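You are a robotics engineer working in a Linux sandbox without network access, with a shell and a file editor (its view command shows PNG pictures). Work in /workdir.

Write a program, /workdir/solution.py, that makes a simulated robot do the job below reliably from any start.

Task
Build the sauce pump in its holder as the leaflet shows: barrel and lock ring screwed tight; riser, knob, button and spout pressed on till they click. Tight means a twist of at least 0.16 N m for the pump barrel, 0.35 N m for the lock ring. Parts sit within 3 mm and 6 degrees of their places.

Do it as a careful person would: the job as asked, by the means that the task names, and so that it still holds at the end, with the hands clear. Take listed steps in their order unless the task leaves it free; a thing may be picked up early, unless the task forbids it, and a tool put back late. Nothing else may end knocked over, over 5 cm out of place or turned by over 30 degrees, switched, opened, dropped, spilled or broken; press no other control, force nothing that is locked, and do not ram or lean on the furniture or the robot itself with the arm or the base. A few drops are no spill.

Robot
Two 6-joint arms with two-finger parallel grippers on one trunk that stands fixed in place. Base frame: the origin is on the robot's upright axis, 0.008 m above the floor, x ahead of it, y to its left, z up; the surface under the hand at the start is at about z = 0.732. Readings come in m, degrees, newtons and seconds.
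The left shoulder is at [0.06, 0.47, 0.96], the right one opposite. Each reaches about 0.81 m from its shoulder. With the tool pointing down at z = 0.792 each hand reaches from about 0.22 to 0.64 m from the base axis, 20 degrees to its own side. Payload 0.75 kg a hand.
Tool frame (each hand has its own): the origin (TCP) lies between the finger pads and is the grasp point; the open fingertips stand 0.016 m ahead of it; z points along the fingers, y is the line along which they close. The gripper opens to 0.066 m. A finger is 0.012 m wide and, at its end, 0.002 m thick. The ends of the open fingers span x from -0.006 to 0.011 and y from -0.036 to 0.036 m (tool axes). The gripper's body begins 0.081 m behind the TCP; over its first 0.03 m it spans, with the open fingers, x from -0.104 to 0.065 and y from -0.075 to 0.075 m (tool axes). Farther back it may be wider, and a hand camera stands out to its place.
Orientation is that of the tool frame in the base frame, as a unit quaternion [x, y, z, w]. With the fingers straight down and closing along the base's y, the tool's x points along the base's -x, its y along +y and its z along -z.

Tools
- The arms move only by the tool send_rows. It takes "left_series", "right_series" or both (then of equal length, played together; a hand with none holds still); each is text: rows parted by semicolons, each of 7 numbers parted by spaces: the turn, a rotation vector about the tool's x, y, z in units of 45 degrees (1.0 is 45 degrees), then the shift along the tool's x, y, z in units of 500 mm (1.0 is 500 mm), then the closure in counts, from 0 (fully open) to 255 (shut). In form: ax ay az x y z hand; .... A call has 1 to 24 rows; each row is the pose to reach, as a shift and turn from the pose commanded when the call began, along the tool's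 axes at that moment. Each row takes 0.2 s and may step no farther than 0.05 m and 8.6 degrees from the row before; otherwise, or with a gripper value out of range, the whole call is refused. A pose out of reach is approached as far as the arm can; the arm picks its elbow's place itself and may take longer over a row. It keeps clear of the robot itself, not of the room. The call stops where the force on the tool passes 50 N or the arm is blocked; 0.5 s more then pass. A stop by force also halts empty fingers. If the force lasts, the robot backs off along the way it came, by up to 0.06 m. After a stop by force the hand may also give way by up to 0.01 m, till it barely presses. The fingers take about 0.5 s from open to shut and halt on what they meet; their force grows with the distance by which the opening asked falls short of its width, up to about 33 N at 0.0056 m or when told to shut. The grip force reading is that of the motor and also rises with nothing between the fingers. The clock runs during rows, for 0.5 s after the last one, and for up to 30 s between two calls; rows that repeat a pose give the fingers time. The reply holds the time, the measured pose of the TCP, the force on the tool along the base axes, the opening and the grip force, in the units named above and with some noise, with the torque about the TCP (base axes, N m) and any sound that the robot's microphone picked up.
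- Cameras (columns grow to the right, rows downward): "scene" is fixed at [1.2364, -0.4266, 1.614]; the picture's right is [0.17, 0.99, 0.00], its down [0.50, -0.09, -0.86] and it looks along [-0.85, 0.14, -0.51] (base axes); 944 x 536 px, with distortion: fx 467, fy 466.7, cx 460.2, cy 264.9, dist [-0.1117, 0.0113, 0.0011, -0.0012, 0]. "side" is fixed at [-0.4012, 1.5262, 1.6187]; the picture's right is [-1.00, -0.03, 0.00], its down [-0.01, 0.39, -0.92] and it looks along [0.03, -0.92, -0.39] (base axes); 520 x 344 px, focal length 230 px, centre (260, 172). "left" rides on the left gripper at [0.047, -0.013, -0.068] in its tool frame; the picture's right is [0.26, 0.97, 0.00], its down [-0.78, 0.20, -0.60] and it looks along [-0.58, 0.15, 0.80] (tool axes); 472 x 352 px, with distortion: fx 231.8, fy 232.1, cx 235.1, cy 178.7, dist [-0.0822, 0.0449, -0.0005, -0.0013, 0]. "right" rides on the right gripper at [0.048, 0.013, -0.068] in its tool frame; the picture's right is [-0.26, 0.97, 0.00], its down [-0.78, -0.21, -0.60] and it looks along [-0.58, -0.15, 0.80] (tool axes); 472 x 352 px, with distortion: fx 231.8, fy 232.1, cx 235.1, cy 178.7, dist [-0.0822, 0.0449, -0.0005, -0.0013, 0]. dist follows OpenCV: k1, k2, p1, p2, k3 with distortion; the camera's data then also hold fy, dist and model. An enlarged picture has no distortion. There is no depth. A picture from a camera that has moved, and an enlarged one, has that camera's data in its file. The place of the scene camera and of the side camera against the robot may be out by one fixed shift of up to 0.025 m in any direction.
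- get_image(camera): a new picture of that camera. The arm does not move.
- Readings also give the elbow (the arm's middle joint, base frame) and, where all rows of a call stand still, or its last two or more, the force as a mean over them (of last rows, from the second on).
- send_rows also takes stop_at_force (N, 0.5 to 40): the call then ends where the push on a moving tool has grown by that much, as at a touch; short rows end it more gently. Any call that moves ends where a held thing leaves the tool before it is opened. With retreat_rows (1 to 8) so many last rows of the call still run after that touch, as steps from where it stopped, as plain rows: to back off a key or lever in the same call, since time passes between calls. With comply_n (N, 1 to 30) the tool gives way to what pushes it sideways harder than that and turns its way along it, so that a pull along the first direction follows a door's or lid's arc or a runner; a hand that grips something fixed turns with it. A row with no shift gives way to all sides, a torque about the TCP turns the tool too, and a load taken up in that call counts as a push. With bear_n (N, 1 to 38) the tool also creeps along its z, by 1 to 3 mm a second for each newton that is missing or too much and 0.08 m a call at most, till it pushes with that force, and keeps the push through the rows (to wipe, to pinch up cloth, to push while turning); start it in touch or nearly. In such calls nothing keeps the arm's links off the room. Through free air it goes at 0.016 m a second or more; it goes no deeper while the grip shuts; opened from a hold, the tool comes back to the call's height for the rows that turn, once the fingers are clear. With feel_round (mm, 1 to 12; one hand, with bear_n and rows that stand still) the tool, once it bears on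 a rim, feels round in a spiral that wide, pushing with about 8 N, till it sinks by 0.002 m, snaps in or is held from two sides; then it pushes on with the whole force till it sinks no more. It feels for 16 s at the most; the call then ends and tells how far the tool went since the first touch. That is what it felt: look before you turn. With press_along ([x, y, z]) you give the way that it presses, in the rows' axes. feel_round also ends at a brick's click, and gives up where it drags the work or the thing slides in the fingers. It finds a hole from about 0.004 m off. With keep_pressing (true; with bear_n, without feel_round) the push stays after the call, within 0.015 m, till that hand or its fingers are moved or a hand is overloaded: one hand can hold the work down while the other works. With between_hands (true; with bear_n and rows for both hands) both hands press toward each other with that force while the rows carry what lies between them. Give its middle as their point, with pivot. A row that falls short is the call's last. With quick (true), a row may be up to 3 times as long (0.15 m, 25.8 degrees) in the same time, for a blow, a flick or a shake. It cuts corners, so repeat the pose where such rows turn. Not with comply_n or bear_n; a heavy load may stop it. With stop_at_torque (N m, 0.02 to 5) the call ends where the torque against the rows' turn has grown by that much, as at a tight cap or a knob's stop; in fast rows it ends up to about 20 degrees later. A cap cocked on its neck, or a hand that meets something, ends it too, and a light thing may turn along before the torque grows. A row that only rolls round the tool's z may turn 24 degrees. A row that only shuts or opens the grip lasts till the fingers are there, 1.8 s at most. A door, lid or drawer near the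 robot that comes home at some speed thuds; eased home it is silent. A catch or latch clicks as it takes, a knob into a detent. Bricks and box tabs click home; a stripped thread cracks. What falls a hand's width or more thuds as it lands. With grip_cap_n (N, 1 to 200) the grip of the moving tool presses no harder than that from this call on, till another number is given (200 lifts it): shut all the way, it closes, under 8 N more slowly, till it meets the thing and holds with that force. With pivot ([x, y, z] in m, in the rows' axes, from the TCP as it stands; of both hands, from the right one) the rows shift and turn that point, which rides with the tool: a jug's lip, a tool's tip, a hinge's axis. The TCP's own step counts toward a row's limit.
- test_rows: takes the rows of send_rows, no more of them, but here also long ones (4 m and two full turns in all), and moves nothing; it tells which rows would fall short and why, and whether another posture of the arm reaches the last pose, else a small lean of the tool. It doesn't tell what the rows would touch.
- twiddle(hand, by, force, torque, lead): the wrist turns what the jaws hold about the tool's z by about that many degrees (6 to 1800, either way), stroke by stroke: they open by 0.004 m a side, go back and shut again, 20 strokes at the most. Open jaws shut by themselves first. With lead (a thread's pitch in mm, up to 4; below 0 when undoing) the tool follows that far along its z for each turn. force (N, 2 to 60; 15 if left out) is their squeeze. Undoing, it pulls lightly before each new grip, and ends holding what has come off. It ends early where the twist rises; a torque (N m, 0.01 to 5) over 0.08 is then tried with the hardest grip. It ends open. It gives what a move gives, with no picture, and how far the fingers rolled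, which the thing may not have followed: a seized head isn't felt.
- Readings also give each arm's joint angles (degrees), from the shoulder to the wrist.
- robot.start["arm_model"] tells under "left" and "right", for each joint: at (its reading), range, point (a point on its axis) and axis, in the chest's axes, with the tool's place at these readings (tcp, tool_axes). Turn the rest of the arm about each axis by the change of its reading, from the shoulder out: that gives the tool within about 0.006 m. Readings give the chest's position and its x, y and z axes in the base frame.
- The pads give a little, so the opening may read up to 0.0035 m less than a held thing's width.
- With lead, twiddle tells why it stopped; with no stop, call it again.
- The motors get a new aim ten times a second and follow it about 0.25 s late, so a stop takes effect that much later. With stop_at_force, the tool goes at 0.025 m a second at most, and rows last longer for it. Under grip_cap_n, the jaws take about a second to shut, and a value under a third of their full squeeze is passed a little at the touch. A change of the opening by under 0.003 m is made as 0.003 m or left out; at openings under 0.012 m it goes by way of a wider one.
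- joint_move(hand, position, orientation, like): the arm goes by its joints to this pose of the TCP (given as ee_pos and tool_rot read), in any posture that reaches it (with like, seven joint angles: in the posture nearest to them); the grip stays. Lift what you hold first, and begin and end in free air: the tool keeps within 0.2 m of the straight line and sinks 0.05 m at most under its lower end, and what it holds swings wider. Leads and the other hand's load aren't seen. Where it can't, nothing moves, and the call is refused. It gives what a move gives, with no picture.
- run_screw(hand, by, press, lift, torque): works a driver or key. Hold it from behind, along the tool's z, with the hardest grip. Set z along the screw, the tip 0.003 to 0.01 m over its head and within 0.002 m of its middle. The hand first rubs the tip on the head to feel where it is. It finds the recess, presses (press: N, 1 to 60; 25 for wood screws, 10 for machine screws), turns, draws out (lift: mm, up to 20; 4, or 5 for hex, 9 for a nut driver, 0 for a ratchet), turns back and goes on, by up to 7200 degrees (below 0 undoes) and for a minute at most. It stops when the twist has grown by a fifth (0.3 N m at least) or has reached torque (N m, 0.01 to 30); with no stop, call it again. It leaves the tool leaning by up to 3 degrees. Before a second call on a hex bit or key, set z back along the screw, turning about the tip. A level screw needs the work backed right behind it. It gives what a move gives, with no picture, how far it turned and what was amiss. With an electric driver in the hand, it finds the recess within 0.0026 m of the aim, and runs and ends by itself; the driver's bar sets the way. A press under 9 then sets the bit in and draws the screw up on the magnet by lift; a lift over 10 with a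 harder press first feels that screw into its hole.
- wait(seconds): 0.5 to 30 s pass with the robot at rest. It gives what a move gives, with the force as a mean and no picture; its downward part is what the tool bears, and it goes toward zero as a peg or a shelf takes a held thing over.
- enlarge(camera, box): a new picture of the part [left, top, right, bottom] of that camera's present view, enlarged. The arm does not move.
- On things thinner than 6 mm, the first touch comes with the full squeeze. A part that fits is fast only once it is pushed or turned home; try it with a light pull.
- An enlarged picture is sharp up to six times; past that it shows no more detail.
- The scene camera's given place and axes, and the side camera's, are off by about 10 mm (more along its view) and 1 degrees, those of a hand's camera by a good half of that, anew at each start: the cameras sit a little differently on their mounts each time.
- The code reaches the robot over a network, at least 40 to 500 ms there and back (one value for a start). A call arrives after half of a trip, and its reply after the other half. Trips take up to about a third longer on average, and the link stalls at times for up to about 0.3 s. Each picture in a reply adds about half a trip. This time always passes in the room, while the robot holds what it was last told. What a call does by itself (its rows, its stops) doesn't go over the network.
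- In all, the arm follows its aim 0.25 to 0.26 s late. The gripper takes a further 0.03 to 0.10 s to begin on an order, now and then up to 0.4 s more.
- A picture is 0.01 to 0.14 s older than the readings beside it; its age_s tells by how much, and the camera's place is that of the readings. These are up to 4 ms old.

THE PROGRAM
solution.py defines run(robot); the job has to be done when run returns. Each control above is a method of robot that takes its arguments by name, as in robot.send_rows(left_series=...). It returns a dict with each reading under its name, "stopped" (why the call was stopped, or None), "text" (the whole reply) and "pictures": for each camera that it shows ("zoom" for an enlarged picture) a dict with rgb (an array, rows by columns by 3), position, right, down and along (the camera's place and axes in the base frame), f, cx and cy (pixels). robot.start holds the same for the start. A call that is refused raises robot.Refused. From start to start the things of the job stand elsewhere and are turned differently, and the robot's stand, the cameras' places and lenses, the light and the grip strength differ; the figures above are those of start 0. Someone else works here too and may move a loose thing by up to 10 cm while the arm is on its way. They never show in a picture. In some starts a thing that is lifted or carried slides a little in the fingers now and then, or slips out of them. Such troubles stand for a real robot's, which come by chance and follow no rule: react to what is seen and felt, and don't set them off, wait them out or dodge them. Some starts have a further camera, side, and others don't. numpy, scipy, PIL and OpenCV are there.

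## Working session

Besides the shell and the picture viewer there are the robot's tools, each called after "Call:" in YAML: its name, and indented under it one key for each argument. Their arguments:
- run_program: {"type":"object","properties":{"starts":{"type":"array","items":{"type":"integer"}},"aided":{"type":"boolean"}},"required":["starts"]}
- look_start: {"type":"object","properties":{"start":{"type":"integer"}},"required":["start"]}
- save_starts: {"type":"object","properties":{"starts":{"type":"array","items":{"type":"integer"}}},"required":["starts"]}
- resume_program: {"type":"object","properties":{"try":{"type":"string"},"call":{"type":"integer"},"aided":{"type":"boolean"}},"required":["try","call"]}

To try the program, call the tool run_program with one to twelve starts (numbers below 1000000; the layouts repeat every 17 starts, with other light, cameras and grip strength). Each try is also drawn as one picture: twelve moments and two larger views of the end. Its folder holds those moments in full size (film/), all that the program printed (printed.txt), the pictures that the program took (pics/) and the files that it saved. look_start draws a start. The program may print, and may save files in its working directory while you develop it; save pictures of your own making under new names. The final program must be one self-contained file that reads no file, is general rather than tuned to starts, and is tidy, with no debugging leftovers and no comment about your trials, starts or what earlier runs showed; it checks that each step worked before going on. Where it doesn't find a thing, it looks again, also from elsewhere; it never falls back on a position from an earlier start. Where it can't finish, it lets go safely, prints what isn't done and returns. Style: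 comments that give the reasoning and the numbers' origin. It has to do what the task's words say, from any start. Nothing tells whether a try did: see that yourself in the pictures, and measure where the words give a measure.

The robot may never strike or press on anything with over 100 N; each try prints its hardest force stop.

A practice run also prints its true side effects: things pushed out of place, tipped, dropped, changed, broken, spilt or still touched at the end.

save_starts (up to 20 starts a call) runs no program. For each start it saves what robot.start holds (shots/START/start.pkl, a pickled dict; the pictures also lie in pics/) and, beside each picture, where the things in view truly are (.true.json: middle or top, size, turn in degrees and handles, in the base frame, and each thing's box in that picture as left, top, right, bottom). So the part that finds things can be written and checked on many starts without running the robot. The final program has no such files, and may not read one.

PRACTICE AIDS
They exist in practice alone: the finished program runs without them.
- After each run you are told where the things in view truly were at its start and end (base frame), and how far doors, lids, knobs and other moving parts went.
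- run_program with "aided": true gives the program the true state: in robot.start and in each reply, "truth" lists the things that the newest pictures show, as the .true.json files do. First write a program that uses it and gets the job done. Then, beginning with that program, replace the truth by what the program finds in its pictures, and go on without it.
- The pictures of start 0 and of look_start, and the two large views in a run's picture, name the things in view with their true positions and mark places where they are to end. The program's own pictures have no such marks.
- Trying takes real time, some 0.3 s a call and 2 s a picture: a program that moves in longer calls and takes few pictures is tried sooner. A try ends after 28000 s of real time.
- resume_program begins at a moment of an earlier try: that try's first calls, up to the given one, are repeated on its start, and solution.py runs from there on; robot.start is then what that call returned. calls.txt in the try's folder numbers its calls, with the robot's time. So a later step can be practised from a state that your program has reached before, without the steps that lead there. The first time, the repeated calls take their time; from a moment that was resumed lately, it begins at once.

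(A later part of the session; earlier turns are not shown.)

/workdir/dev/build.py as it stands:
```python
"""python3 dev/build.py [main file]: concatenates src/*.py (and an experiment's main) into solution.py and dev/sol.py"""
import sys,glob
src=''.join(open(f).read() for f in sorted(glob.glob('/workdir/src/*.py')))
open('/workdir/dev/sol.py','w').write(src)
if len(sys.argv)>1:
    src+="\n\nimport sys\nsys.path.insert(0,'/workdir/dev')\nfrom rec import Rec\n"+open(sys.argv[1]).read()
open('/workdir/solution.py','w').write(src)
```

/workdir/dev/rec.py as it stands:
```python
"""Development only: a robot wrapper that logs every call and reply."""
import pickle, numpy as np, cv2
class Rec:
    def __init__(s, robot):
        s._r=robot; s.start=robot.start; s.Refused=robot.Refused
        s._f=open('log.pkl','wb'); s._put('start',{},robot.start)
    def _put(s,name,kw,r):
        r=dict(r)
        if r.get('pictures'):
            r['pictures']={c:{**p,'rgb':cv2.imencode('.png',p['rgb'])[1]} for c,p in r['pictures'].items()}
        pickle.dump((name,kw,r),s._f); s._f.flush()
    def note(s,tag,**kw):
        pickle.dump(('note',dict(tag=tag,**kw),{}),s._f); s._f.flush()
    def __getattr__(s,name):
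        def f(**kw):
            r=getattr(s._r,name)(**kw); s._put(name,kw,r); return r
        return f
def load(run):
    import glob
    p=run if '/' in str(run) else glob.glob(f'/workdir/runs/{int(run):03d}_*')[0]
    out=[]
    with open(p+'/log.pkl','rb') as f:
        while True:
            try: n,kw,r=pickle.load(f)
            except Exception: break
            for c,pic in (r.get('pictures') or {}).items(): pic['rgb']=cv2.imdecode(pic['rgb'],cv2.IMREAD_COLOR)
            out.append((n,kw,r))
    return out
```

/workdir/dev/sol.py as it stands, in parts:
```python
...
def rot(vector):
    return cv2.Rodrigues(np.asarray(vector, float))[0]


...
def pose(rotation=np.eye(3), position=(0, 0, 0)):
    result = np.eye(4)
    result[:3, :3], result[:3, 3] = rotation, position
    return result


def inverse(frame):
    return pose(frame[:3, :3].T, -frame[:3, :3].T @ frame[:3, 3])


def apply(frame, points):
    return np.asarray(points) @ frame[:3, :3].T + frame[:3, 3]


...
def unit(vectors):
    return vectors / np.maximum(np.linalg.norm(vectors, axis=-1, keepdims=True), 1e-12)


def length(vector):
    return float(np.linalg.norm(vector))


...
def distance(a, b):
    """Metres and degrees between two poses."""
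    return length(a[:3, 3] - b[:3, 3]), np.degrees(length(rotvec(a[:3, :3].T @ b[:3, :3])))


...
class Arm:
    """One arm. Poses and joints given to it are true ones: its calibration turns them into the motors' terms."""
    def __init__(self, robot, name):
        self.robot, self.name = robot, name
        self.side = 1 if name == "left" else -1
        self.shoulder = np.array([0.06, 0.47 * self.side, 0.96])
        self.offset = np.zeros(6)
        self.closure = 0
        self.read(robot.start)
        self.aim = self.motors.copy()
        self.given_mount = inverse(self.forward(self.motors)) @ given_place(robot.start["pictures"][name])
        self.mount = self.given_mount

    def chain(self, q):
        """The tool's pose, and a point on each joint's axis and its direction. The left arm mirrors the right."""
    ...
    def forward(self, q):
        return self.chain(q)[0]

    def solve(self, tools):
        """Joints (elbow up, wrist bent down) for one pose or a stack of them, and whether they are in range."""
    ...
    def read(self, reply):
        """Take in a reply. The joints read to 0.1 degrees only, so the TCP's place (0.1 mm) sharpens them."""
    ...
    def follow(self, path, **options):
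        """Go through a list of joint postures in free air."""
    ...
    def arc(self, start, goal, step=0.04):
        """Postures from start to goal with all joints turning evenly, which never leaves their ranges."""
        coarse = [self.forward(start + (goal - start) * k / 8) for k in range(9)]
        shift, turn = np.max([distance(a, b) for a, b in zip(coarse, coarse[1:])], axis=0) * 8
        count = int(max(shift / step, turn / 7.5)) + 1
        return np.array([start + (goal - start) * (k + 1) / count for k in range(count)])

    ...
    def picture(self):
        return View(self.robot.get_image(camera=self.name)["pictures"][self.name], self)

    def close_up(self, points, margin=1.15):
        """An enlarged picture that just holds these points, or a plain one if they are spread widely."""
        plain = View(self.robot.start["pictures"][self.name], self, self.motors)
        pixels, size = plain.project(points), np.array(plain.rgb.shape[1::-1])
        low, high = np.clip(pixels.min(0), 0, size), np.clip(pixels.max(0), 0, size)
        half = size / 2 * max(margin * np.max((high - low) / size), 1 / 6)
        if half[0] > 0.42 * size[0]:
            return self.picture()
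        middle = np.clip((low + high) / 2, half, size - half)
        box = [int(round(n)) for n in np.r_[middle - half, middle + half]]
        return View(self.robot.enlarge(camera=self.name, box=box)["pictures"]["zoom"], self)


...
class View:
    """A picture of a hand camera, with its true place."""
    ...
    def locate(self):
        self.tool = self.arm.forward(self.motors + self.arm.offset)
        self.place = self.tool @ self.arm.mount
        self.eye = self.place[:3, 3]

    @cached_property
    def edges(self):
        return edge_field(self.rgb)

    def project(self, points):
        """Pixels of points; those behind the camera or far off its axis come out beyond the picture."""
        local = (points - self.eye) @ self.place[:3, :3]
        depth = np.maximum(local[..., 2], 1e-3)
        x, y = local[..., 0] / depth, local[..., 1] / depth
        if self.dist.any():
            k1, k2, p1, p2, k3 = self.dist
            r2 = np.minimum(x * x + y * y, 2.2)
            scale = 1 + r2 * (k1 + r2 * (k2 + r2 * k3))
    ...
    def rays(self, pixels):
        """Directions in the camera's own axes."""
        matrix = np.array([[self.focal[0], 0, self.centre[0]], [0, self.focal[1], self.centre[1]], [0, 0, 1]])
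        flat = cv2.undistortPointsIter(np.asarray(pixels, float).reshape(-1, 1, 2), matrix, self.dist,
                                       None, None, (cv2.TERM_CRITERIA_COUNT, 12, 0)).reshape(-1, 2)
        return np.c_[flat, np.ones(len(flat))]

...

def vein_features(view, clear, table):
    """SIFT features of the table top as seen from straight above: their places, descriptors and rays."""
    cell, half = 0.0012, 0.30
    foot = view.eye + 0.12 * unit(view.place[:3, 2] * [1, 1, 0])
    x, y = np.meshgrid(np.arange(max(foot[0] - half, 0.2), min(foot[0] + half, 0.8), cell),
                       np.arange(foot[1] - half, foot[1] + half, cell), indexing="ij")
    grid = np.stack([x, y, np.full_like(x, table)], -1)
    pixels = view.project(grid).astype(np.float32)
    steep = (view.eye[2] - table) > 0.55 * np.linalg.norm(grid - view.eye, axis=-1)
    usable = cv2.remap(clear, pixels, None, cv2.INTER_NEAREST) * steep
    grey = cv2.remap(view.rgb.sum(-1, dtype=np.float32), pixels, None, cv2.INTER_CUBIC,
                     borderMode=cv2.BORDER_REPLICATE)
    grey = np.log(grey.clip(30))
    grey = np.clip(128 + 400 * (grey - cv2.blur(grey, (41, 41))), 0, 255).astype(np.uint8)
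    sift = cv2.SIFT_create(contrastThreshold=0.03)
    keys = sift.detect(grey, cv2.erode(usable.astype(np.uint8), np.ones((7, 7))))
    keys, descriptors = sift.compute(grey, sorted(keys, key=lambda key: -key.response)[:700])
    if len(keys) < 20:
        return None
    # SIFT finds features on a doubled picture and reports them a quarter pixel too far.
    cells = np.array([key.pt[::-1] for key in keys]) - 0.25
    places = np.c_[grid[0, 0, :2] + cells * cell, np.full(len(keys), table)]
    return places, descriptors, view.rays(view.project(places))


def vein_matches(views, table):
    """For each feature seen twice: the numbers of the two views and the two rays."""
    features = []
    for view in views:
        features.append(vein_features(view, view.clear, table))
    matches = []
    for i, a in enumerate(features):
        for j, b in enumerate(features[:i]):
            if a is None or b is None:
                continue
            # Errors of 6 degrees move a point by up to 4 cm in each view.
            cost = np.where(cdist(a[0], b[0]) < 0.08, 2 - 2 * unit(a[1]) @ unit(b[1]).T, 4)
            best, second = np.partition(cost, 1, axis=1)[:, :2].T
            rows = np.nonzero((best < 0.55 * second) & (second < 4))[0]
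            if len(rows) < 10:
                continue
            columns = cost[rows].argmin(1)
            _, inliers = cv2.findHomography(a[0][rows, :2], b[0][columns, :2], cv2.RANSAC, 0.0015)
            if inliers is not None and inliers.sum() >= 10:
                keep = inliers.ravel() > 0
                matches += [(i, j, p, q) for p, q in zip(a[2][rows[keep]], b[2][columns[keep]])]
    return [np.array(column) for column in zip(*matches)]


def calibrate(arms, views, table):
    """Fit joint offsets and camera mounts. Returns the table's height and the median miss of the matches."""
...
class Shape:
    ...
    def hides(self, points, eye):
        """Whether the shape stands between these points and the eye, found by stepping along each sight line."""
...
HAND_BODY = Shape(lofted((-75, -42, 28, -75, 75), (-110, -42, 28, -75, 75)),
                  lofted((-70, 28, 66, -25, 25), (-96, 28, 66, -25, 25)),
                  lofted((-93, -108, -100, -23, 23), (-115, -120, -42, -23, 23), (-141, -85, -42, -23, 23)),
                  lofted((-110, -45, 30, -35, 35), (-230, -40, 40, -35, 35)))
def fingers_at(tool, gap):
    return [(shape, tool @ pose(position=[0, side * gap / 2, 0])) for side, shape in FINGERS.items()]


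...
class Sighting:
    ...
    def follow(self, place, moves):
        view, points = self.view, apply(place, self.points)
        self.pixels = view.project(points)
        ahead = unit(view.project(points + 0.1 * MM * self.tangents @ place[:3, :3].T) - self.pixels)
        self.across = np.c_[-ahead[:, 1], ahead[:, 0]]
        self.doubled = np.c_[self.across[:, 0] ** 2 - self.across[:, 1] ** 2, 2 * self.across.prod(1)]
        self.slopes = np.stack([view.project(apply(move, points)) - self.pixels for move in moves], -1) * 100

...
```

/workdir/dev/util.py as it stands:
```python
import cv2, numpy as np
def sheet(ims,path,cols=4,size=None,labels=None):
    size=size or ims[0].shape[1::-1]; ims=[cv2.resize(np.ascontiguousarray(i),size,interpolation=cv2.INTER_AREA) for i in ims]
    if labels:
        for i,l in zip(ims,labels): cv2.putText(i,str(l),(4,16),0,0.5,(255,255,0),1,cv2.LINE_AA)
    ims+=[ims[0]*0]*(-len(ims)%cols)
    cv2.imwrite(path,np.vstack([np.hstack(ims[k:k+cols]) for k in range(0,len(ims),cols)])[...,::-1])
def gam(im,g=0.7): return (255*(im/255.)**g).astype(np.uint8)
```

```bash
cd /workdir && python3 - <<'E'
p='src/c_view.py'; s=open(p).read()
s=s.replace('''        self.eye = self.place[:3, 3]

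''','''        self.eye = self.place[:3, 3]
        self.hiders = fingers_at(self.tool, self.gap)

    def clear(self):
        """A mask of the pixels that are well clear of the hand's own fingers."""
        height, width = self.rgb.shape[:2]
        pixels = np.stack(np.meshgrid(np.arange(2, width, 4), np.arange(2, height, 4)), -1)
        points = self.eye + 0.2 * unit(self.rays(pixels)) @ self.place[:3, :3].T
        hidden = np.any([shape.hides(apply(inverse(place), points), apply(inverse(place), self.eye))
                         for shape, place in self.hiders], axis=0)
        mask = cv2.erode((~hidden).reshape(pixels.shape[:2]).astype(np.uint8), np.ones((5, 5)))
        return cv2.resize(mask, (width, height), interpolation=cv2.INTER_NEAREST)

''')
open(p,'w').write(s)
p='src/d_calibrate.py'; s=open(p).read()
s=s.replace('def vein_features(view, clear, table):','def vein_features(view, table):').replace('cv2.remap(clear, pixels','cv2.remap(view.clear(), pixels')
s=s.replace('''    features = []
    for view in views:
        features.append(vein_features(view, view.clear, table))
    matches = []
''','''    features, matches = [vein_features(view, table) for view in views], []
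''')
s=s.replace('''def vein_features(''','''# Joint postures (degrees, alike for both arms) that keep the hand 0.2 m above the table, show each spot within
# reach three times or more from above, and differ enough to tell the errors apart.
SURVEY = np.radians([
    (55, 12, 88, -17, 43, -159), (61, 29, 60, -29, 98, -89), (34, 49, 36, -20, 81, -140), (35, 45, 35, -12, 74, -159),
    (36, 46, 36, -32, 85, -164), (5, 21, 79, -15, 55, -159), (-6, 22, 69, -17, 67, -121), (10, 3, 96, -31, 96, -98),
    (-1, -22, 124, -33, 73, -114), (15, -31, 129, 2, 79, 1), (20, 22, 78, 10, 95, -10), (-28, -6, 114, 38, 63, 79),
    (1, 10, 94, -9, 41, 163), (-8, 20, 67, 6, 72, 135), (27, 19, 82, 33, 62, 81), (59, -4, 112, -10, 34, 163)])
PARKED = np.radians([-10, -35, 120, 0, 90, 0])


def vein_features(''',1)
open(p,'w').write(s)
p='src/b_arm.py'; s=open(p).read()
s=s.replace('''        self.mount = self.given_mount
''','''        self.mount = self.given_mount
        self.lens = robot.start["pictures"][name]
''').replace('View(self.robot.start["pictures"][self.name], self, self.motors)','View(self.lens, self, self.motors)')
open(p,'w').write(s)
E
cat > dev/exp_survey.py <<'E'
import pickle,time
def run(robot):
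    robot=Rec(robot)
    arms=[Arm(robot,'left'),Arm(robot,'right')]
    for a in arms: a.follow(a.arc(a.q,PARKED))
    views=[]
    for a in arms:
        for q in SURVEY:
            st=a.follow(a.arc(a.q,q)); views.append(a.picture())
            if st or np.abs(a.q-q).max()>.03: print('off',st,np.degrees(a.q-q).round(1))
        a.follow(a.arc(a.q,PARKED))
    t=time.time(); table,miss=calibrate(arms,views,0.738); print(round(table,4),round(miss*1e3,2),round(time.time()-t,1))
    for a in arms: a.robot=None
    pickle.dump(dict(arms=arms,views=views,table=table),open('survey.pkl','wb')) if False else None
E
python3 dev/build.py dev/exp_survey.py && python3 - <<'E'
import sys,pickle; sys.path.insert(0,'/workdir/dev')
from sol import *
class R: start=pickle.load(open('/workdir/shots/0/start.pkl','rb'))
a=Arm(R,'left'); print(a.forward(PARKED)[:3,3],a.forward(SURVEY[10])[:3,3])
P=[a.q,PARKED,*SURVEY,PARKED]; H=np.vstack([apply(a.forward(q),HAND_BODY.points) for p,r in zip(P,P[1:]) for q in a.arc(p,r)]); T=np.array([a.forward(q)[:3,3] for p,r in zip(P,P[1:]) for q in a.arc(p,r)])
print(H.min(0),H.max(0),T.min(0),T.max(0),len(T))
E
```

```text
[0.25040234 0.50357307 1.06736684] [0.43561434 0.29652492 0.97366535]
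[ 0.17307132 -0.02258889  0.99502684] [0.65979438 0.68520725 1.3075103 ] [0.25040234 0.05236469 0.95576365] [0.62976942 0.58020097 1.07183994] 180
```

Call:
run_program:
  starts: [17,18,19,20,21,22,23,24,25]
  aided: true

```text
start 17: the program ran to its end; ended at 104 s after 70 calls; force stops 0; side effects: none; picture: runs/011_start17/film.png
truly, at the start (base frame, m): valve block middle [0.311, 0.306, 0.749], turned 107.0 degrees; valve ball middle [0.617, -0.13, 0.74], turned 30.0 degrees; valve ball middle [0.635, -0.217, 0.74], turned -135.0 degrees; return spring middle [0.582, 0.163, 0.754], turned 159.0 degrees; piston middle [0.398, -0.056, 0.785], turned -65.0 degrees; rod guide middle [0.35, 0.151, 0.744], turned 177.0 degrees; pump lid middle [0.369, -0.186, 0.739], turned -90.0 degrees; portion ring middle [0.447, -0.294, 0.736], turned -92.0 degrees; pump barrel middle [0.31, 0.05, 0.757], turned -131.0 degrees; riser pipe middle [0.59, -0.04, 0.747], turned 12.0 degrees; lock ring middle [0.484, 0.354, 0.743], turned -135.0 degrees; pump knob middle [0.324, -0.052, 0.743], turned -128.0 degrees; colour button middle [0.645, -0.374, 0.739], turned 115.0 degrees; spout middle [0.619, -0.291, 0.746], turned -27.0 degrees; drying board middle [0.553, -0.225, 0.743], turned -86.0 degrees
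truly, at the end (base frame, m): valve block middle [0.311, 0.306, 0.749], turned 107.0 degrees; valve ball middle [0.617, -0.13, 0.74], turned 30.0 degrees; return spring middle [0.582, 0.163, 0.754], turned 159.0 degrees; piston middle [0.398, -0.056, 0.785], turned -65.0 degrees; rod guide middle [0.35, 0.151, 0.744], turned 177.0 degrees; pump lid middle [0.369, -0.186, 0.739], turned -90.0 degrees; portion ring middle [0.251, -0.091, 0.736], turned 17.0 degrees; portion ring middle [0.447, -0.294, 0.736], turned -92.0 degrees; pump barrel middle [0.31, 0.05, 0.757], turned -131.0 degrees; riser pipe middle [0.59, -0.04, 0.747], turned 12.0 degrees; lock ring middle [0.484, 0.354, 0.743], turned -135.0 degrees; pump knob middle [0.324, -0.052, 0.743], turned -128.0 degrees; colour button middle [0.645, -0.374, 0.739], turned 115.0 degrees; spout middle [0.619, -0.291, 0.746], turned -27.0 degrees; ham rose middle [0.41, -0.617, 0.744], turned -105.0 degrees; ham rose middle [0.474, -0.613, 0.744], turned 110.0 degrees
off None [ 0.2  1.5 -3.2 -0.2  1.4 -0.5]
off None [ 0.1 -0.8  2.  -0.1 -1.2 -0.1]
off None [-0.1 -0.6  2.1 -0.1 -1.2 -0.3]
0.7325 0.63 7.2

start 18: the program ran to its end; ended at 112 s after 70 calls; force stops 0; side effects: none; picture: runs/011_start18/film.png
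truly, at the start (base frame, m): valve block middle [0.366, 0.321, 0.763], turned -160.0 degrees; valve ball middle [0.619, -0.507, 0.754], turned -11.0 degrees; valve ball middle [0.473, -0.421, 0.754], turned -49.0 degrees; return spring middle [0.385, 0.104, 0.769], turned 63.0 degrees; piston middle [0.313, 0.121, 0.799], turned -115.0 degrees; rod guide middle [0.346, 0.023, 0.758], turned 40.0 degrees; pump lid middle [0.401, -0.259, 0.753], turned -97.0 degrees; portion ring middle [0.316, -0.367, 0.751], turned 12.0 degrees; portion ring middle [0.353, -0.038, 0.751], turned -12.0 degrees; pump barrel middle [0.52, 0.17, 0.771], turned 8.0 degrees; riser pipe middle [0.67, -0.302, 0.761], turned -95.0 degrees; lock ring middle [0.39, 0.218, 0.757], turned 177.0 degrees; pump knob middle [0.625, -0.451, 0.758], turned -88.0 degrees; colour button middle [0.276, -0.202, 0.754], turned -137.0 degrees; spout middle [0.548, 0.004, 0.764], turned 179.0 degrees; drying board middle [0.551, -0.291, 0.757], turned -92.0 degrees
truly, at the end (base frame, m): valve block middle [0.366, 0.321, 0.763], turned -160.0 degrees; valve ball middle [0.619, -0.507, 0.754], turned -11.0 degrees; valve ball middle [0.473, -0.421, 0.754], turned -49.0 degrees; return spring middle [0.385, 0.104, 0.769], turned 63.0 degrees; piston middle [0.313, 0.121, 0.799], turned -115.0 degrees; rod guide middle [0.346, 0.023, 0.758], turned 40.0 degrees; pump lid middle [0.401, -0.259, 0.753], turned -97.0 degrees; portion ring middle [0.316, -0.367, 0.751], turned 12.0 degrees; portion ring middle [0.353, -0.038, 0.751], turned -12.0 degrees; pump barrel middle [0.52, 0.17, 0.771], turned 8.0 degrees; riser pipe middle [0.67, -0.302, 0.761], turned -95.0 degrees; lock ring middle [0.39,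 0.218, 0.757], turned 177.0 degrees; pump knob middle [0.625, -0.451, 0.758], turned -88.0 degrees; colour button middle [0.276, -0.202, 0.754], turned -137.0 degrees; spout middle [0.548, 0.004, 0.764], turned 179.0 degrees; ham rose middle [0.371, -0.663, 0.758], turned -109.0 degrees
0.7461 0.83 7.2

start 19: the program ran to its end; ended at 110 s after 70 calls; force stops 0; side effects: none; picture: runs/011_start19/film.png
truly, at the start (base frame, m): valve block middle [0.341, 0.457, 0.759], turned 86.0 degrees; valve ball middle [0.342, -0.36, 0.75], turned -137.0 degrees; valve ball middle [0.553, 0.07, 0.75], turned -60.0 degrees; return spring middle [0.595, 0.205, 0.764], turned -46.0 degrees; piston middle [0.454, 0.339, 0.795], turned 13.0 degrees; rod guide middle [0.312, 0.204, 0.754], turned -73.0 degrees; pump lid middle [0.384, -0.109, 0.749], turned 178.0 degrees; portion ring middle [0.244, -0.194, 0.746], turned -87.0 degrees; portion ring middle [0.427, -0.216, 0.746], turned 175.0 degrees; pump barrel middle [0.332, 0.09, 0.767], turned 69.0 degrees; riser pipe middle [0.348, -0.291, 0.756], turned -10.0 degrees; lock ring middle [0.508, 0.262, 0.753], turned -152.0 degrees; pump knob middle [0.642, -0.217, 0.753], turned 58.0 degrees; colour button middle [0.634, -0.133, 0.749], turned -15.0 degrees; spout middle [0.507, -0.387, 0.751], turned -2.0 degrees; drying board middle [0.525, -0.159, 0.753], turned -90.0 degrees
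truly, at the end (base frame, m): valve block middle [0.341, 0.457, 0.759], turned 86.0 degrees; valve ball middle [0.342, -0.36, 0.75], turned -137.0 degrees; valve ball middle [0.553, 0.07, 0.75], turned -60.0 degrees; return spring middle [0.595, 0.205, 0.764], turned -46.0 degrees; piston middle [0.454, 0.339, 0.795], turned 13.0 degrees; rod guide middle [0.312, 0.204, 0.754], turned -73.0 degrees; pump lid middle [0.384, -0.109, 0.749], turned 178.0 degrees; portion ring middle [0.244, -0.194, 0.746], turned -87.0 degrees; portion ring middle [0.427, -0.216, 0.746], turned 175.0 degrees; pump barrel middle [0.332, 0.09, 0.767], turned 69.0 degrees; riser pipe middle [0.348, -0.291, 0.756], turned -10.0 degrees; lock ring middle [0.508, 0.262, 0.753], turned -152.0 degrees; pump knob middle [0.642, -0.217, 0.753], turned 58.0 degrees; colour button middle [0.634, -0.133, 0.749], turned -15.0 degrees; spout middle [0.507, -0.387, 0.751], turned -2.0 degrees; ham rose middle [0.357, -0.537, 0.754], turned -108.0 degrees
off None [ 0.1  1.3 -2.2 -0.2  1.  -0.3]
off None [-0.2 -0.7  2.   0.  -1.1 -0.4]
0.7437 0.62 7.6

start 20: the program ran to its end; ended at 119 s after 70 calls; force stops 0; side effects: none; picture: runs/011_start20/film.png
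truly, at the start (base frame, m): valve block middle [0.417, 0.457, 0.757], turned -66.0 degrees; valve ball middle [0.479, -0.008, 0.748], turned 97.0 degrees; return spring middle [0.533, 0.414, 0.762], turned -74.0 degrees; piston middle [0.345, 0.382, 0.793], turned -61.0 degrees; rod guide middle [0.419, 0.627, 0.752], turned -86.0 degrees; pump lid middle [0.337, 0.089, 0.747], turned 173.0 degrees; portion ring middle [0.472, 0.043, 0.744], turned -35.0 degrees; pump barrel middle [0.4, 0.299, 0.765], turned -176.0 degrees; riser pipe middle [0.509, 0.303, 0.757], turned 148.0 degrees; lock ring middle [0.282, 0.263, 0.751], turned -123.0 degrees; pump knob middle [0.531, -0.29, 0.751], turned 23.0 degrees; colour button middle [0.432, -0.033, 0.747], turned 128.0 degrees; spout middle [0.641, 0.161, 0.75], turned -98.0 degrees; artichoke quarter middle [0.469, -0.588, 0.75], turned -92.0 degrees; artichoke quarter middle [0.534, -0.581, 0.75], turned 85.0 degrees; ham rose middle [0.454, -0.46, 0.752], turned -100.0 degrees
truly, at the end (base frame, m): valve block middle [0.417, 0.457, 0.757], turned -66.0 degrees; valve ball middle [0.335, -0.138, 0.748], turned -179.0 degrees; valve ball middle [0.479, -0.008, 0.748], turned 97.0 degrees; return spring middle [0.533, 0.414, 0.762], turned -74.0 degrees; piston middle [0.345, 0.382, 0.793], turned -61.0 degrees; rod guide middle [0.419, 0.627, 0.752], turned -86.0 degrees; pump lid middle [0.337, 0.089, 0.747], turned 173.0 degrees; portion ring middle [0.472, 0.043, 0.744], turned -35.0 degrees; portion ring middle [0.384, -0.042, 0.744], turned -107.0 degrees; pump barrel middle [0.4, 0.299, 0.765], turned -176.0 degrees; riser pipe middle [0.509, 0.303, 0.757], turned 148.0 degrees; lock ring middle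 [0.282, 0.263, 0.751], turned -123.0 degrees; pump knob middle [0.531, -0.29, 0.751], turned 23.0 degrees; colour button middle [0.432, -0.033, 0.747], turned 128.0 degrees; spout middle [0.641, 0.161, 0.75], turned -98.0 degrees; ham rose middle [0.454, -0.46, 0.752], turned -100.0 degrees
0.7385 0.72 5.9

start 21: the program ran to its end; ended at 101 s after 70 calls; force stops 0; side effects: none; picture: runs/011_start21/film.png
truly, at the start (base frame, m): valve block middle [0.329, -0.041, 0.75], turned 70.0 degrees; valve ball middle [0.454, -0.425, 0.741], turned -127.0 degrees; valve ball middle [0.3, -0.283, 0.741], turned 42.0 degrees; return spring middle [0.417, 0.382, 0.755], turned 138.0 degrees; piston middle [0.451, 0.147, 0.786], turned 158.0 degrees; rod guide middle [0.322, 0.085, 0.745], turned -134.0 degrees; pump lid middle [0.418, -0.209, 0.74], turned -93.0 degrees; portion ring middle [0.296, -0.212, 0.737], turned 44.0 degrees; portion ring middle [0.502, -0.382, 0.737], turned -108.0 degrees; pump barrel middle [0.596, -0.077, 0.758], turned -1.0 degrees; riser pipe middle [0.444, -0.053, 0.752], turned -143.0 degrees; lock ring middle [0.316, 0.223, 0.744], turned -34.0 degrees; pump knob middle [0.323, -0.397, 0.744], turned -94.0 degrees; colour button middle [0.682, -0.289, 0.74], turned 57.0 degrees; spout middle [0.611, 0.112, 0.743], turned -74.0 degrees; drying board middle [0.575, -0.255, 0.744], turned -87.0 degrees
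truly, at the end (base frame, m): valve block middle [0.329, -0.041, 0.75], turned 70.0 degrees; valve ball middle [0.454, -0.425, 0.741], turned -127.0 degrees; valve ball middle [0.3, -0.283, 0.741], turned 42.0 degrees; return spring middle [0.417, 0.382, 0.755], turned 138.0 degrees; piston middle [0.451, 0.147, 0.786], turned 158.0 degrees; rod guide middle [0.322, 0.085, 0.745], turned -134.0 degrees; pump lid middle [0.418, -0.209, 0.74], turned -93.0 degrees; portion ring middle [0.296, -0.212, 0.737], turned 44.0 degrees; portion ring middle [0.502, -0.382, 0.737], turned -108.0 degrees; pump barrel middle [0.596, -0.077, 0.758], turned -1.0 degrees; riser pipe middle [0.444, -0.053, 0.752], turned -143.0 degrees; lock ring middle [0.316, 0.223, 0.744], turned -34.0 degrees; pump knob middle [0.323, -0.397, 0.744], turned -94.0 degrees; colour button middle [0.682, -0.289, 0.74], turned 57.0 degrees; spout middle [0.611, 0.112, 0.743], turned -74.0 degrees; ham rose middle [0.432, -0.643, 0.745], turned -104.0 degrees
0.7332 1.31 6.7

start 22: the program ran to its end; ended at 110 s after 70 calls; force stops 0; side effects: none; picture: runs/011_start22/film.png
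truly, at the start (base frame, m): valve block middle [0.586, 0.272, 0.759], turned -100.0 degrees; valve ball middle [0.524, 0.05, 0.755], turned 45.0 degrees; valve ball middle [0.558, -0.12, 0.758], turned 167.0 degrees; return spring middle [0.347, 0.145, 0.764], turned 123.0 degrees; piston middle [0.623, 0.168, 0.795], turned 170.0 degrees; rod guide middle [0.3, 0.222, 0.754], turned -91.0 degrees; pump lid middle [0.371, -0.107, 0.749], turned -71.0 degrees; portion ring middle [0.38, -0.284, 0.746], turned 13.0 degrees; portion ring middle [0.479, -0.255, 0.746], turned -152.0 degrees; pump barrel middle [0.307, 0.324, 0.767], turned 146.0 degrees; riser pipe middle [0.602, -0.046, 0.762], turned 34.0 degrees; lock ring middle [0.453, 0.463, 0.753], turned 114.0 degrees; pump knob middle [0.473, -0.408, 0.753], turned -5.0 degrees; colour button middle [0.599, -0.317, 0.749], turned -90.0 degrees; spout middle [0.56, 0.14, 0.757], turned 93.0 degrees; pump leaflet middle [0.798, 0.167, 0.874], turned -88.0 degrees
truly, at the end (base frame, m): valve block middle [0.586, 0.272, 0.759], turned -100.0 degrees; valve ball middle [0.524, 0.05, 0.755], turned 45.0 degrees; return spring middle [0.347, 0.145, 0.764], turned 123.0 degrees; piston middle [0.623, 0.168, 0.795], turned 170.0 degrees; rod guide middle [0.3, 0.222, 0.754], turned -91.0 degrees; pump lid middle [0.371, -0.107, 0.749], turned -71.0 degrees; portion ring middle [0.38, -0.284, 0.746], turned 13.0 degrees; portion ring middle [0.479, -0.255, 0.746], turned -152.0 degrees; pump barrel middle [0.307, 0.324, 0.767], turned 146.0 degrees; riser pipe middle [0.602, -0.046, 0.762], turned 34.0 degrees; lock ring middle [0.453, 0.463, 0.753], turned 114.0 degrees; pump knob middle [0.473, -0.408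, 0.753], turned -5.0 degrees; spout middle [0.56, 0.14, 0.757], turned 93.0 degrees; ham rose middle [0.392, -0.577, 0.754], turned -107.0 degrees; ham rose middle [0.457, -0.575, 0.754], turned 108.0 degrees; ham dish middle [0.457, -0.578, 0.749], turned -90.0 degrees
0.741 0.63 5.9

start 23: the program ran to its end; ended at 100 s after 70 calls; force stops 0; side effects: none; picture: runs/011_start23/film.png
truly, at the start (base frame, m): valve block middle [0.326, 0.12, 0.756], turned 147.0 degrees; valve ball middle [0.689, -0.179, 0.747], turned -163.0 degrees; return spring middle [0.52, 0.294, 0.762], turned 164.0 degrees; piston middle [0.385, 0.232, 0.792], turned 126.0 degrees; rod guide middle [0.651, 0.087, 0.751], turned 29.0 degrees; pump lid middle [0.443, -0.222, 0.746], turned 96.0 degrees; portion ring middle [0.385, -0.397, 0.744], turned -5.0 degrees; portion ring middle [0.334, -0.266, 0.744], turned -50.0 degrees; pump barrel middle [0.295, 0.345, 0.764], turned 70.0 degrees; riser pipe middle [0.348, -0.078, 0.754], turned -60.0 degrees; lock ring middle [0.46, 0.149, 0.75], turned -100.0 degrees; pump knob middle [0.771, -0.411, 0.751], turned 149.0 degrees; colour button middle [0.32, -0.319, 0.747], turned 124.0 degrees; spout middle [0.606, -0.122, 0.749], turned 124.0 degrees; drying board middle [0.589, -0.3, 0.75], turned -84.0 degrees
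truly, at the end (base frame, m): valve block middle [0.326, 0.12, 0.756], turned 147.0 degrees; valve ball middle [0.558, -0.453, 0.747], turned -161.0 degrees; return spring middle [0.52, 0.294, 0.762], turned 164.0 degrees; piston middle [0.385, 0.232, 0.792], turned 126.0 degrees; rod guide middle [0.651, 0.087, 0.751], turned 29.0 degrees; pump lid middle [0.443, -0.222, 0.746], turned 96.0 degrees; portion ring middle [0.385, -0.397, 0.744], turned -5.0 degrees; portion ring middle [0.334, -0.266, 0.744], turned -50.0 degrees; pump barrel middle [0.295, 0.345, 0.764], turned 70.0 degrees; riser pipe middle [0.348, -0.078, 0.754], turned -60.0 degrees; lock ring middle [0.46, 0.149, 0.75], turned -100.0 degrees; pump knob middle [0.771, -0.411, 0.751], turned 149.0 degrees; colour button middle [0.32, -0.319, 0.747], turned 124.0 degrees; spout middle [0.606, -0.122, 0.749], turned 124.0 degrees; ham rose middle [0.464, -0.694, 0.751], turned -101.0 degrees
off None [ 0.2 -1.4  2.5 -0.2 -1.1  0.5]
0.7411 1.02 5.5

start 24: the program ran to its end; ended at 131 s after 70 calls; force stops 0; side effects: none; picture: runs/011_start24/film.png
truly, at the start (base frame, m): valve block middle [0.348, 0.148, 0.751], turned -64.0 degrees; valve ball middle [0.369, -0.04, 0.742], turned -123.0 degrees; valve ball middle [0.442, -0.272, 0.742], turned -52.0 degrees; return spring middle [0.412, 0.45, 0.756], turned 103.0 degrees; piston middle [0.58, 0.239, 0.787], turned -44.0 degrees; rod guide middle [0.333, 0.335, 0.746], turned 128.0 degrees; pump lid middle [0.383, -0.145, 0.741], turned -95.0 degrees; portion ring middle [0.37, -0.255, 0.738], turned -135.0 degrees; portion ring middle [0.391, 0.017, 0.738], turned 172.0 degrees; pump barrel middle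 [0.447, 0.343, 0.759], turned 76.0 degrees; riser pipe middle [0.335, -0.397, 0.749], turned 0.0 degrees; lock ring middle [0.628, -0.022, 0.745], turned 142.0 degrees; pump knob middle [0.548, -0.386, 0.745], turned -97.0 degrees; colour button middle [0.678, -0.162, 0.742], turned 121.0 degrees; spout middle [0.277, -0.296, 0.744], turned -9.0 degrees; drying board middle [0.54, -0.23, 0.745], turned -95.0 degrees
truly, at the end (base frame, m): valve block middle [0.348, 0.148, 0.751], turned -64.0 degrees; valve ball middle [0.369, -0.04, 0.742], turned -123.0 degrees; valve ball middle [0.442, -0.272, 0.742], turned -52.0 degrees; return spring middle [0.412, 0.45, 0.756], turned 103.0 degrees; piston middle [0.58, 0.239, 0.787], turned -44.0 degrees; rod guide middle [0.333, 0.335, 0.746], turned 128.0 degrees; pump lid middle [0.383, -0.145, 0.741], turned -95.0 degrees; portion ring middle [0.37, -0.255, 0.738], turned -135.0 degrees; portion ring middle [0.391, 0.017, 0.738], turned 172.0 degrees; pump barrel middle [0.447, 0.343, 0.759], turned 76.0 degrees; riser pipe middle [0.335, -0.397, 0.749], turned 0.0 degrees; lock ring middle [0.628, -0.022, 0.745], turned 142.0 degrees; spout middle [0.277, -0.296, 0.744], turned -9.0 degrees; ham rose middle [0.34, -0.592, 0.746], turned -113.0 degrees; ham rose middle [0.405, -0.596, 0.746], turned 102.0 degrees; ham dish middle [0.405, -0.599, 0.741], turned -95.0 degrees
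off None [ 0.1  1.6 -3.4 -0.2  1.2 -0.7]
0.7344 0.8 6.3

start 25: the program ran to its end; ended at 104 s after 70 calls; force stops 0; side effects: none; picture: runs/011_start25/film.png
truly, at the start (base frame, m): valve block middle [0.308, 0.053, 0.75], turned 79.0 degrees; valve ball middle [0.373, -0.373, 0.747], turned -60.0 degrees; valve ball middle [0.519, -0.123, 0.746], turned -116.0 degrees; return spring middle [0.547, 0.17, 0.755], turned -98.0 degrees; piston middle [0.507, 0.092, 0.786], turned 20.0 degrees; rod guide middle [0.409, 0.174, 0.745], turned -103.0 degrees; pump lid middle [0.368, -0.253, 0.74], turned 88.0 degrees; portion ring middle [0.373, -0.373, 0.737], turned -77.0 degrees; pump barrel middle [0.411, 0.091, 0.758], turned -168.0 degrees; riser pipe middle [0.713, -0.286, 0.748], turned -154.0 degrees; lock ring middle [0.627, 0.016, 0.744], turned 146.0 degrees; pump knob middle [0.647, -0.101, 0.744], turned 60.0 degrees; colour button middle [0.478, -0.472, 0.74], turned -101.0 degrees; spout middle [0.515, -0.324, 0.743], turned -60.0 degrees; drying board middle [0.594, -0.309, 0.744], turned -88.0 degrees
truly, at the end (base frame, m): valve block middle [0.308, 0.053, 0.75], turned 79.0 degrees; valve ball middle [0.373, -0.373, 0.747], turned -60.0 degrees; valve ball middle [0.519, -0.123, 0.746], turned -116.0 degrees; return spring middle [0.547, 0.17, 0.755], turned -98.0 degrees; piston middle [0.507, 0.092, 0.786], turned 20.0 degrees; rod guide middle [0.409, 0.174, 0.745], turned -103.0 degrees; pump lid middle [0.368, -0.253, 0.74], turned 88.0 degrees; portion ring middle [0.485, -0.394, 0.737], turned -99.0 degrees; portion ring middle [0.373, -0.373, 0.737], turned -77.0 degrees; pump barrel middle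 [0.411, 0.091, 0.758], turned -168.0 degrees; riser pipe middle [0.713, -0.286, 0.748], turned -154.0 degrees; lock ring middle [0.627, 0.016, 0.744], turned 146.0 degrees; pump knob middle [0.647, -0.101, 0.744], turned 60.0 degrees; colour button middle [0.478, -0.472, 0.74], turned -101.0 degrees; spout middle [0.515, -0.324, 0.743], turned -60.0 degrees; ham rose middle [0.44, -0.692, 0.745], turned -105.0 degrees
off None [-0.2 -0.9  2.3 -0.2 -1.3 -0.3]
0.7336 0.68 7.7
```

```bash
cd /workdir && cat > dev/off.py <<'E'
"""offline: arms and views of a logged survey"""
import sys,pickle,os,glob,json,time; sys.path.insert(0,'/workdir/dev')
from sol import *
from util import *
import rec
def raw(run):
    L=rec.load(run)
    class R: start=L[0][2]
    arms={n:Arm(R,n) for n in('left','right')}; views=[]
    for n,kw,r in L[1:]:
        if n=='send_rows':
            for a in arms.values(): a.read(r)
        if n=='get_image' and len(views)<32:
            a=arms[kw['camera']]; v=View(r['pictures'][a.name],a); v.before=a.motors.copy(); v.age=r['pictures'][a.name].get('age_s'); v.truth=r.get('truth',[]); views.append(v)
    return list(arms.values()),views,L
def survey(run):
    arms,views,L=raw(run); c=run+'/cal.pkl'
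    if not os.path.exists(c):
        t,m=calibrate(arms,views,0.738); pickle.dump((t,[(a.offset,a.mount) for a in arms]),open(c,'wb'))
    t,cal=pickle.load(open(c,'rb'))
    for a,(o,m) in zip(arms,cal): a.offset,a.mount=o,m
    for v in views: v.locate()
    truth={}
    for v in views:
        for x in v.truth: 
            if not any(n==x['name'] and length(np.array(c)-x['centre'])<.012 for n,c in truth): truth[(x['name'],tuple(x['centre']))]=x
    return arms,views,t,list(truth.values())
E
cat > tmp/c1.py <<'E'
import sys; sys.path.insert(0,'/workdir/dev')
from off import *
np.set_printoptions(linewidth=200,suppress=True)
for s in(21,23):
    arms,views,t,truth=survey(f'/workdir/runs/011_start{s}')
    f,g,ra,rb=vein_matches(views,t); P=np.array([v.place for v in views])
    def spot(i,r):
        e=P[i,:3,3]; w=np.einsum('nij,nj->ni',P[i,:3,:3],r); return e[:,:2]+w[:,:2]*((t-e[:,2])/w[:,2])[:,None]
    d=(spot(f,ra)-spot(g,rb))*1e3; ok=np.linalg.norm(d,axis=1)<6
    A=np.zeros((len(f),32)); A[np.arange(len(f)),f]=1; A[np.arange(len(f)),g]=-1
    sh=np.linalg.solve(A[ok].T@A[ok]+np.eye(32),A[ok].T@d[ok]); print(s,len(f),ok.mean().round(2),'after per-view shift',np.median(np.linalg.norm(d-A@sh,axis=1)).round(2))
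    print(' n',np.abs(A).sum(0).astype(int)); print(' shift',np.linalg.norm(sh,axis=1).round(1))
    print(' moved',np.array([distance(v.arm.forward(v.before),v.arm.forward(v.motors))[0]*1e3 for v in views]).round(1))
    for a in arms: print(np.degrees(a.offset).round(2),((a.mount-a.given_mount)[:3,3]*1e3).round(1))
E
python3 tmp/c1.py
```

```text
21 5341 0.99 after per-view shift 0.95
 n [228 401 390 370 722 554 318 214  38 335 634 362 324 262 480 348 348 147 202 204 416 561 386 231  89 263 223 331 427 349 277 248]
 shift [0.7 0.3 2.  0.7 0.9 0.6 0.5 0.4 0.2 0.4 0.8 1.6 2.8 1.7 0.4 0.1 0.6 0.5 0.8 0.8 0.7 1.6 0.4 0.4 0.5 1.1 1.2 1.2 2.4 1.9 0.4 0.8]
 moved [0.5 0.5 1.  1.1 0.7 1.  0.6 1.1 0.8 0.8 0.9 0.3 0.9 0.4 0.7 0.7 0.2 0.3 0.5 0.5 0.3 0.4 0.4 0.3 1.  0.4 0.6 0.2 0.9 0.3 0.6 0.9]
[-1.45  0.31  0.01  3.5   0.71 -0.42] [-1.6 -4.6 -4.4]
[ 0.36  0.07  0.11 -0.92 -0.27 -1.14] [-5.2 -1.3  4. ]
23 7497 0.99 after per-view shift 0.77
 n [673 799 897 788 730 546 254 149  27 278 657 304 253 285 858 831 807 408 294 352 459 540 464 219 104 217 261 517 426 483 503 611]
 shift [0.7 0.3 1.7 0.4 0.5 0.7 0.7 1.  0.  0.3 0.4 1.4 2.7 1.4 0.4 0.6 0.3 0.6 1.3 0.2 0.4 0.7 0.7 0.7 0.3 0.2 1.4 1.6 0.6 0.6 0.6 0.2]
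 moved [0.3 0.4 0.2 0.5 0.4 1.1 0.8 1.3 0.7 0.4 0.9 0.8 0.2 0.6 0.3 0.8 0.8 0.7 0.7 0.6 0.5 0.9 0.3 1.  0.8 0.1 0.9 0.6 0.2 0.7 0.8 0.9]
[ 0.21  0.35 -0.41  0.37 -0.84 -3.56] [ 4.   3.7 -3.9]
[-0.54  0.1  -0.08  0.12  0.25  0.73] [ 2.2 -1.1 -5.9]
```

```bash
cd /workdir && cat > tmp/c2.py <<'E'
import sys; sys.path.insert(0,'/workdir/dev')
from off import *
np.set_printoptions(linewidth=200,suppress=True)
def grav(a,q):
    T,p,ax=a.chain(q)
    hand=T[:3,3]-0.12*T[:3,2]-0.015*T[:3,0]; ms=[(0.8,(p[1]+p[2])/2,1),(0.7,(p[2]+p[3])/2,2),(0.75,hand,5)]
    return np.array([sum(m*np.cross(c-p[j],[0,0,-9.81])@ax[j] for m,c,k in ms if k>=j) for j in range(6)])
for s in(21,23,18):
    arms,views,t,truth=survey(f'/workdir/runs/011_start{s}')
    f,g,ra,rb=vein_matches(views,t)
    prev=[PARKED if i%16==0 else views[i-1].motors for i in range(32)]
    F={'none':None,'sag':[grav(v.arm,v.motors) for v in views],'gsign':[np.tanh(grav(v.arm,v.motors)/.03) for v in views],'dir':[np.sign(v.motors-p) for v,p in zip(views,prev)],'gain':[v.motors for v in views],'sin':[np.sin(v.motors) for v in views],'cos':[np.cos(v.motors) for v in views]}
    load=np.bincount(np.r_[f,g],minlength=32); w=1/(0.0005*np.sqrt(1+(load[f]+load[g])/60))
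    for name,ft in F.items():
        def res(x):
            P=[]
            for i,v in enumerate(views):
                o=x[:18] if i<16 else x[18:36]; a=v.arm
                P.append(a.forward(v.motors+a.offset+o[:6]+(0 if ft is None else o[12:]*ft[i]))@a.mount@pose(rot(o[9:12]),o[6:9]))
            P=np.array(P)
            def spot(i,r):
                e=P[i,:3,3]; w=np.einsum('nij,nj->ni',P[i,:3,:3],r); return e[:,:2]+w[:,:2]*((t+x[-1]-e[:,2])/w[:,2])[:,None]
            return (spot(f,ra)-spot(g,rb))*.3/(P[:,2,3].mean()-t-x[-1])
        x=np.zeros(37); sp=np.r_[np.tile([.035]*6+[.006]*3+[.01]*3+[.01]*6,2),.015]
        for it in range(4):
            m=res(x); J=np.stack([res(x+1e-5*e)-m for e in np.eye(37)],-1)/1e-5; tr=(w/np.sqrt(1+(np.linalg.norm(m,axis=1)/.002)**2))[:,None]
            x=x-np.linalg.lstsq(np.vstack([(J*tr[...,None]).reshape(-1,37),np.diag(1/sp)]),np.r_[(m*tr).ravel(),x/sp],rcond=None)[0]
        print(s,name,np.median(np.linalg.norm(res(x),axis=1)*1e3).round(2),np.degrees(x[12:18]).round(2),np.degrees(x[30:36]).round(2))
E
python3 tmp/c2.py
```

```text
21 none 1.35 [ 0.  0.  0. -0.  0. -0.] [-0.  0.  0.  0.  0.  0.]
21 sag 1.3 [ 0.    0.04 -0.19  0.19  0.5  -0.73] [-0.    0.03 -0.52  0.06  0.5   0.83]
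21 gsign 1.29 [ 0.   -0.   -0.   -0.1  -0.06 -0.15] [-0.   -0.01  0.01 -0.06 -0.1   0.05]
21 dir 1.13 [-0.03  0.01 -0.07 -0.06 -0.09 -0.02] [-0.06 -0.07 -0.11 -0.07 -0.1  -0.12]
21 gain 1.29 [ 0.17  0.17  0.05 -0.3  -0.39 -0.03] [ 0.03  0.25  0.18 -0.23 -0.22 -0.01]
21 sin 1.28 [ 0.03  0.05 -0.08 -0.19 -0.71 -0.05] [-0.05  0.05 -0.15 -0.45 -1.14  0.15]
21 cos 1.25 [-0.38  0.1  -0.07 -1.01  0.1  -0.14] [-0.24  0.36 -0.13 -0.82  0.02 -0.11]
23 none 1.03 [ 0. -0. -0.  0.  0. -0.] [0. 0. 0. 0. 0. 0.]
23 sag 1.03 [-0.    0.    0.1   0.04 -0.13 -0.6 ] [ 0.    0.02 -0.06  0.11  0.    0.54]
23 gsign 1.03 [ 0.    0.   -0.   -0.04 -0.02 -0.1 ] [-0.   -0.   -0.   -0.01 -0.03  0.01]
23 dir 0.92 [-0.05  0.07 -0.02 -0.04 -0.07 -0.07] [-0.04  0.02 -0.01 -0.04 -0.04 -0.04]
23 gain 0.99 [ 0.28  0.15  0.07 -0.21 -0.24 -0.04] [ 0.24  0.46  0.27 -0.11 -0.02 -0.01]
23 sin 1.0 [ 0.28  0.1  -0.21 -0.27 -0.75 -0.01] [ 0.01  0.15 -0.3  -0.3  -0.65  0.05]
23 cos 0.92 [-0.32  0.05 -0.07 -0.91 -0.   -0.12] [-0.35 -0.2  -0.05 -0.49 -0.   -0.07]
18 none 0.86 [ 0. -0.  0.  0.  0. -0.] [0. 0. 0. 0. 0. 0.]
18 sag 0.81 [-0.    0.04  0.19 -0.48 -0.81 -0.09] [-0.    0.01 -0.02 -0.03 -0.12  0.34]
18 gsign 0.85 [ 0.    0.01 -0.01 -0.04 -0.05  0.01] [ 0.   -0.    0.    0.02  0.01  0.06]
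18 dir 0.86 [ 0.03  0.06  0.01  0.01  0.01 -0.03] [ 0.01  0.    0.   -0.01 -0.    0.01]
18 gain 0.81 [-0.    0.42  0.11  0.23  0.26 -0.01] [-0.02  0.05  0.02 -0.04 -0.    0.01]
18 sin 0.8 [ 0.    0.62 -0.55  0.03  0.01 -0.04] [-0.02  0.02 -0.09 -0.08 -0.11  0.02]
18 cos 0.83 [-0.04 -0.86  0.23  0.09  0.06 -0.04] [ 0.01 -0.06 -0.06 -0.12 -0.02 -0.05]
```

```bash
cd /workdir && cat > tmp/c3.py <<'E'
import sys; sys.path.insert(0,'/workdir/dev')
from off import *
np.set_printoptions(linewidth=200,suppress=True)
for s in(21,23,18,17):
    arms,views,t,truth=survey(f'/workdir/runs/011_start{s}')
    f,g,ra,rb=vein_matches(views,t)
    load=np.bincount(np.r_[f,g],minlength=32); w=1/(0.0005*np.sqrt(1+(load[f]+load[g])/60))
    print(views[0].focal,views[0].centre,views[0].dist,views[16].focal,views[16].centre,views[16].dist)
    for name in('lens','views','both'):
        N=37+32*6
        def res(x):
            P=[]
            for i,v in enumerate(views):
                o=x[:18] if i<16 else x[18:36]; a=v.arm
                P.append(a.forward(v.motors+a.offset+o[:6]+x[37+6*i:43+6*i])@a.mount@pose(rot(o[9:12]),o[6:9]))
            P=np.array(P)
            def spot(i,r):
                l=np.where(i[:,None]<16,x[12:18],x[30:36]); r2=(r[:,:2]**2).sum(1)
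                r=np.c_[r[:,:2]*(1+l[:,0]+l[:,1]*r2+l[:,2]*r2**2)[:,None]+l[:,3:5]+np.c_[l[:,5]*r[:,0],0*r2],r[:,2]]
                e=P[i,:3,3]; w=np.einsum('nij,nj->ni',P[i,:3,:3],r); return e[:,:2]+w[:,:2]*((t+x[36]-e[:,2])/w[:,2])[:,None]
            return (spot(f,ra)-spot(g,rb))*.3/(P[:,2,3].mean()-t-x[36])
        x=np.zeros(N); sp=np.r_[np.tile([.035]*6+[.006]*3+[.01]*3+[.02 if name!='views' else 1e-7]*6,2),.015,[.002 if name!='lens' else 1e-7]*192]
        for it in range(3):
            m=res(x); J=np.stack([res(x+1e-5*e)-m if k>1e-6 else 0*m for e,k in zip(np.eye(N),sp)],-1)/1e-5; tr=(w/np.sqrt(1+(np.linalg.norm(m,axis=1)/.002)**2))[:,None]
            x=x-np.linalg.lstsq(np.vstack([(J*tr[...,None]).reshape(-1,N),np.diag(1/sp)]),np.r_[(m*tr).ravel(),x/sp],rcond=None)[0]
        print(s,name,np.median(np.linalg.norm(res(x),axis=1)*1e3).round(2),(x[12:18]*100).round(2),(x[30:36]*100).round(2),np.degrees(x[37:].reshape(-1,6).std(0)).round(3),round(t+x[36],4))
E
python3 tmp/c3.py
```

```text
[231.8 232.1] [235.1 178.7] [-0.0822  0.0449 -0.0005 -0.0013  0.    ] [231.8 232.1] [235.1 178.7] [-0.0822  0.0449 -0.0005 -0.0013  0.    ]
21 lens 1.26 [-1.33 -1.95  2.1   0.96 -0.04 -0.12] [-1.47  0.54 -0.01 -0.06  0.46  0.21] [0. 0. 0. 0. 0. 0.] 0.7326
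21 views 0.62 [ 0. -0.  0.  0. -0.  0.] [ 0. -0.  0.  0.  0. -0.] [0.061 0.051 0.053 0.055 0.086 0.078] 0.7324
21 both 0.61 [-1.15 -0.49  0.5   0.19 -0.33 -0.16] [-1.63  0.03 -0.07 -0.05  0.16  0.06] [0.058 0.048 0.053 0.054 0.074 0.079] 0.7343
[231.8 232.1] [235.1 178.7] [-0.0822  0.0449 -0.0005 -0.0013  0.    ] [231.8 232.1] [235.1 178.7] [-0.0822  0.0449 -0.0005 -0.0013  0.    ]
23 lens 1.01 [-1.78  0.06 -0.62  0.56 -0.33 -0.23] [-1.17 -0.1   0.04 -0.42  0.13 -0.05] [0. 0. 0. 0. 0. 0.] 0.7413
23 views 0.47 [ 0.  0.  0.  0.  0. -0.] [ 0. -0.  0.  0.  0.  0.] [0.07  0.065 0.06  0.058 0.077 0.07 ] 0.741
23 both 0.46 [-1.23 -0.17  0.11  0.28 -0.18 -0.07] [-1.13 -0.04  0.1   0.04  0.1  -0.04] [0.068 0.06  0.06  0.061 0.068 0.07 ] 0.7426
[231.8 232.1] [235.1 178.7] [-0.0822  0.0449 -0.0005 -0.0013  0.    ] [231.8 232.1] [235.1 178.7] [-0.0822  0.0449 -0.0005 -0.0013  0.    ]
18 lens 0.83 [-0.46  0.39 -0.76  0.43  0.84 -0.02] [-0.37 -0.37  0.17  0.13 -0.11 -0.03] [0. 0. 0. 0. 0. 0.] 0.7456
18 views 0.77 [ 0. -0. -0.  0. -0.  0.] [ 0.  0. -0.  0.  0. -0.] [0.068 0.074 0.043 0.055 0.073 0.044] 0.7463
18 both 0.76 [-2.21 -0.18 -0.32 -0.14  0.11 -0.03] [-1.04 -0.36  0.17  0.11  0.05  0.01] [0.071 0.088 0.047 0.065 0.077 0.048] 0.7475
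[231.8 232.1] [235.1 178.7] [-0.0822  0.0449 -0.0005 -0.0013  0.    ] [231.8 232.1] [235.1 178.7] [-0.0822  0.0449 -0.0005 -0.0013  0.    ]
17 lens 0.58 [-0.94 -0.42  0.22  0.16 -0.06 -0.08] [-0.78 -0.28  0.41 -0.12  0.25 -0.03] [0. 0. 0. 0. 0. 0.] 0.7326
17 views 0.42 [ 0.  0.  0. -0. -0. -0.] [-0.  0.  0. -0.  0.  0.] [0.032 0.033 0.026 0.04  0.033 0.026] 0.7337
17 both 0.41 [-0.99 -0.23  0.11  0.22 -0.26 -0.07] [-1.16 -0.03  0.06  0.28  0.13  0.01] [0.03  0.042 0.032 0.039 0.035 0.027] 0.7351
```

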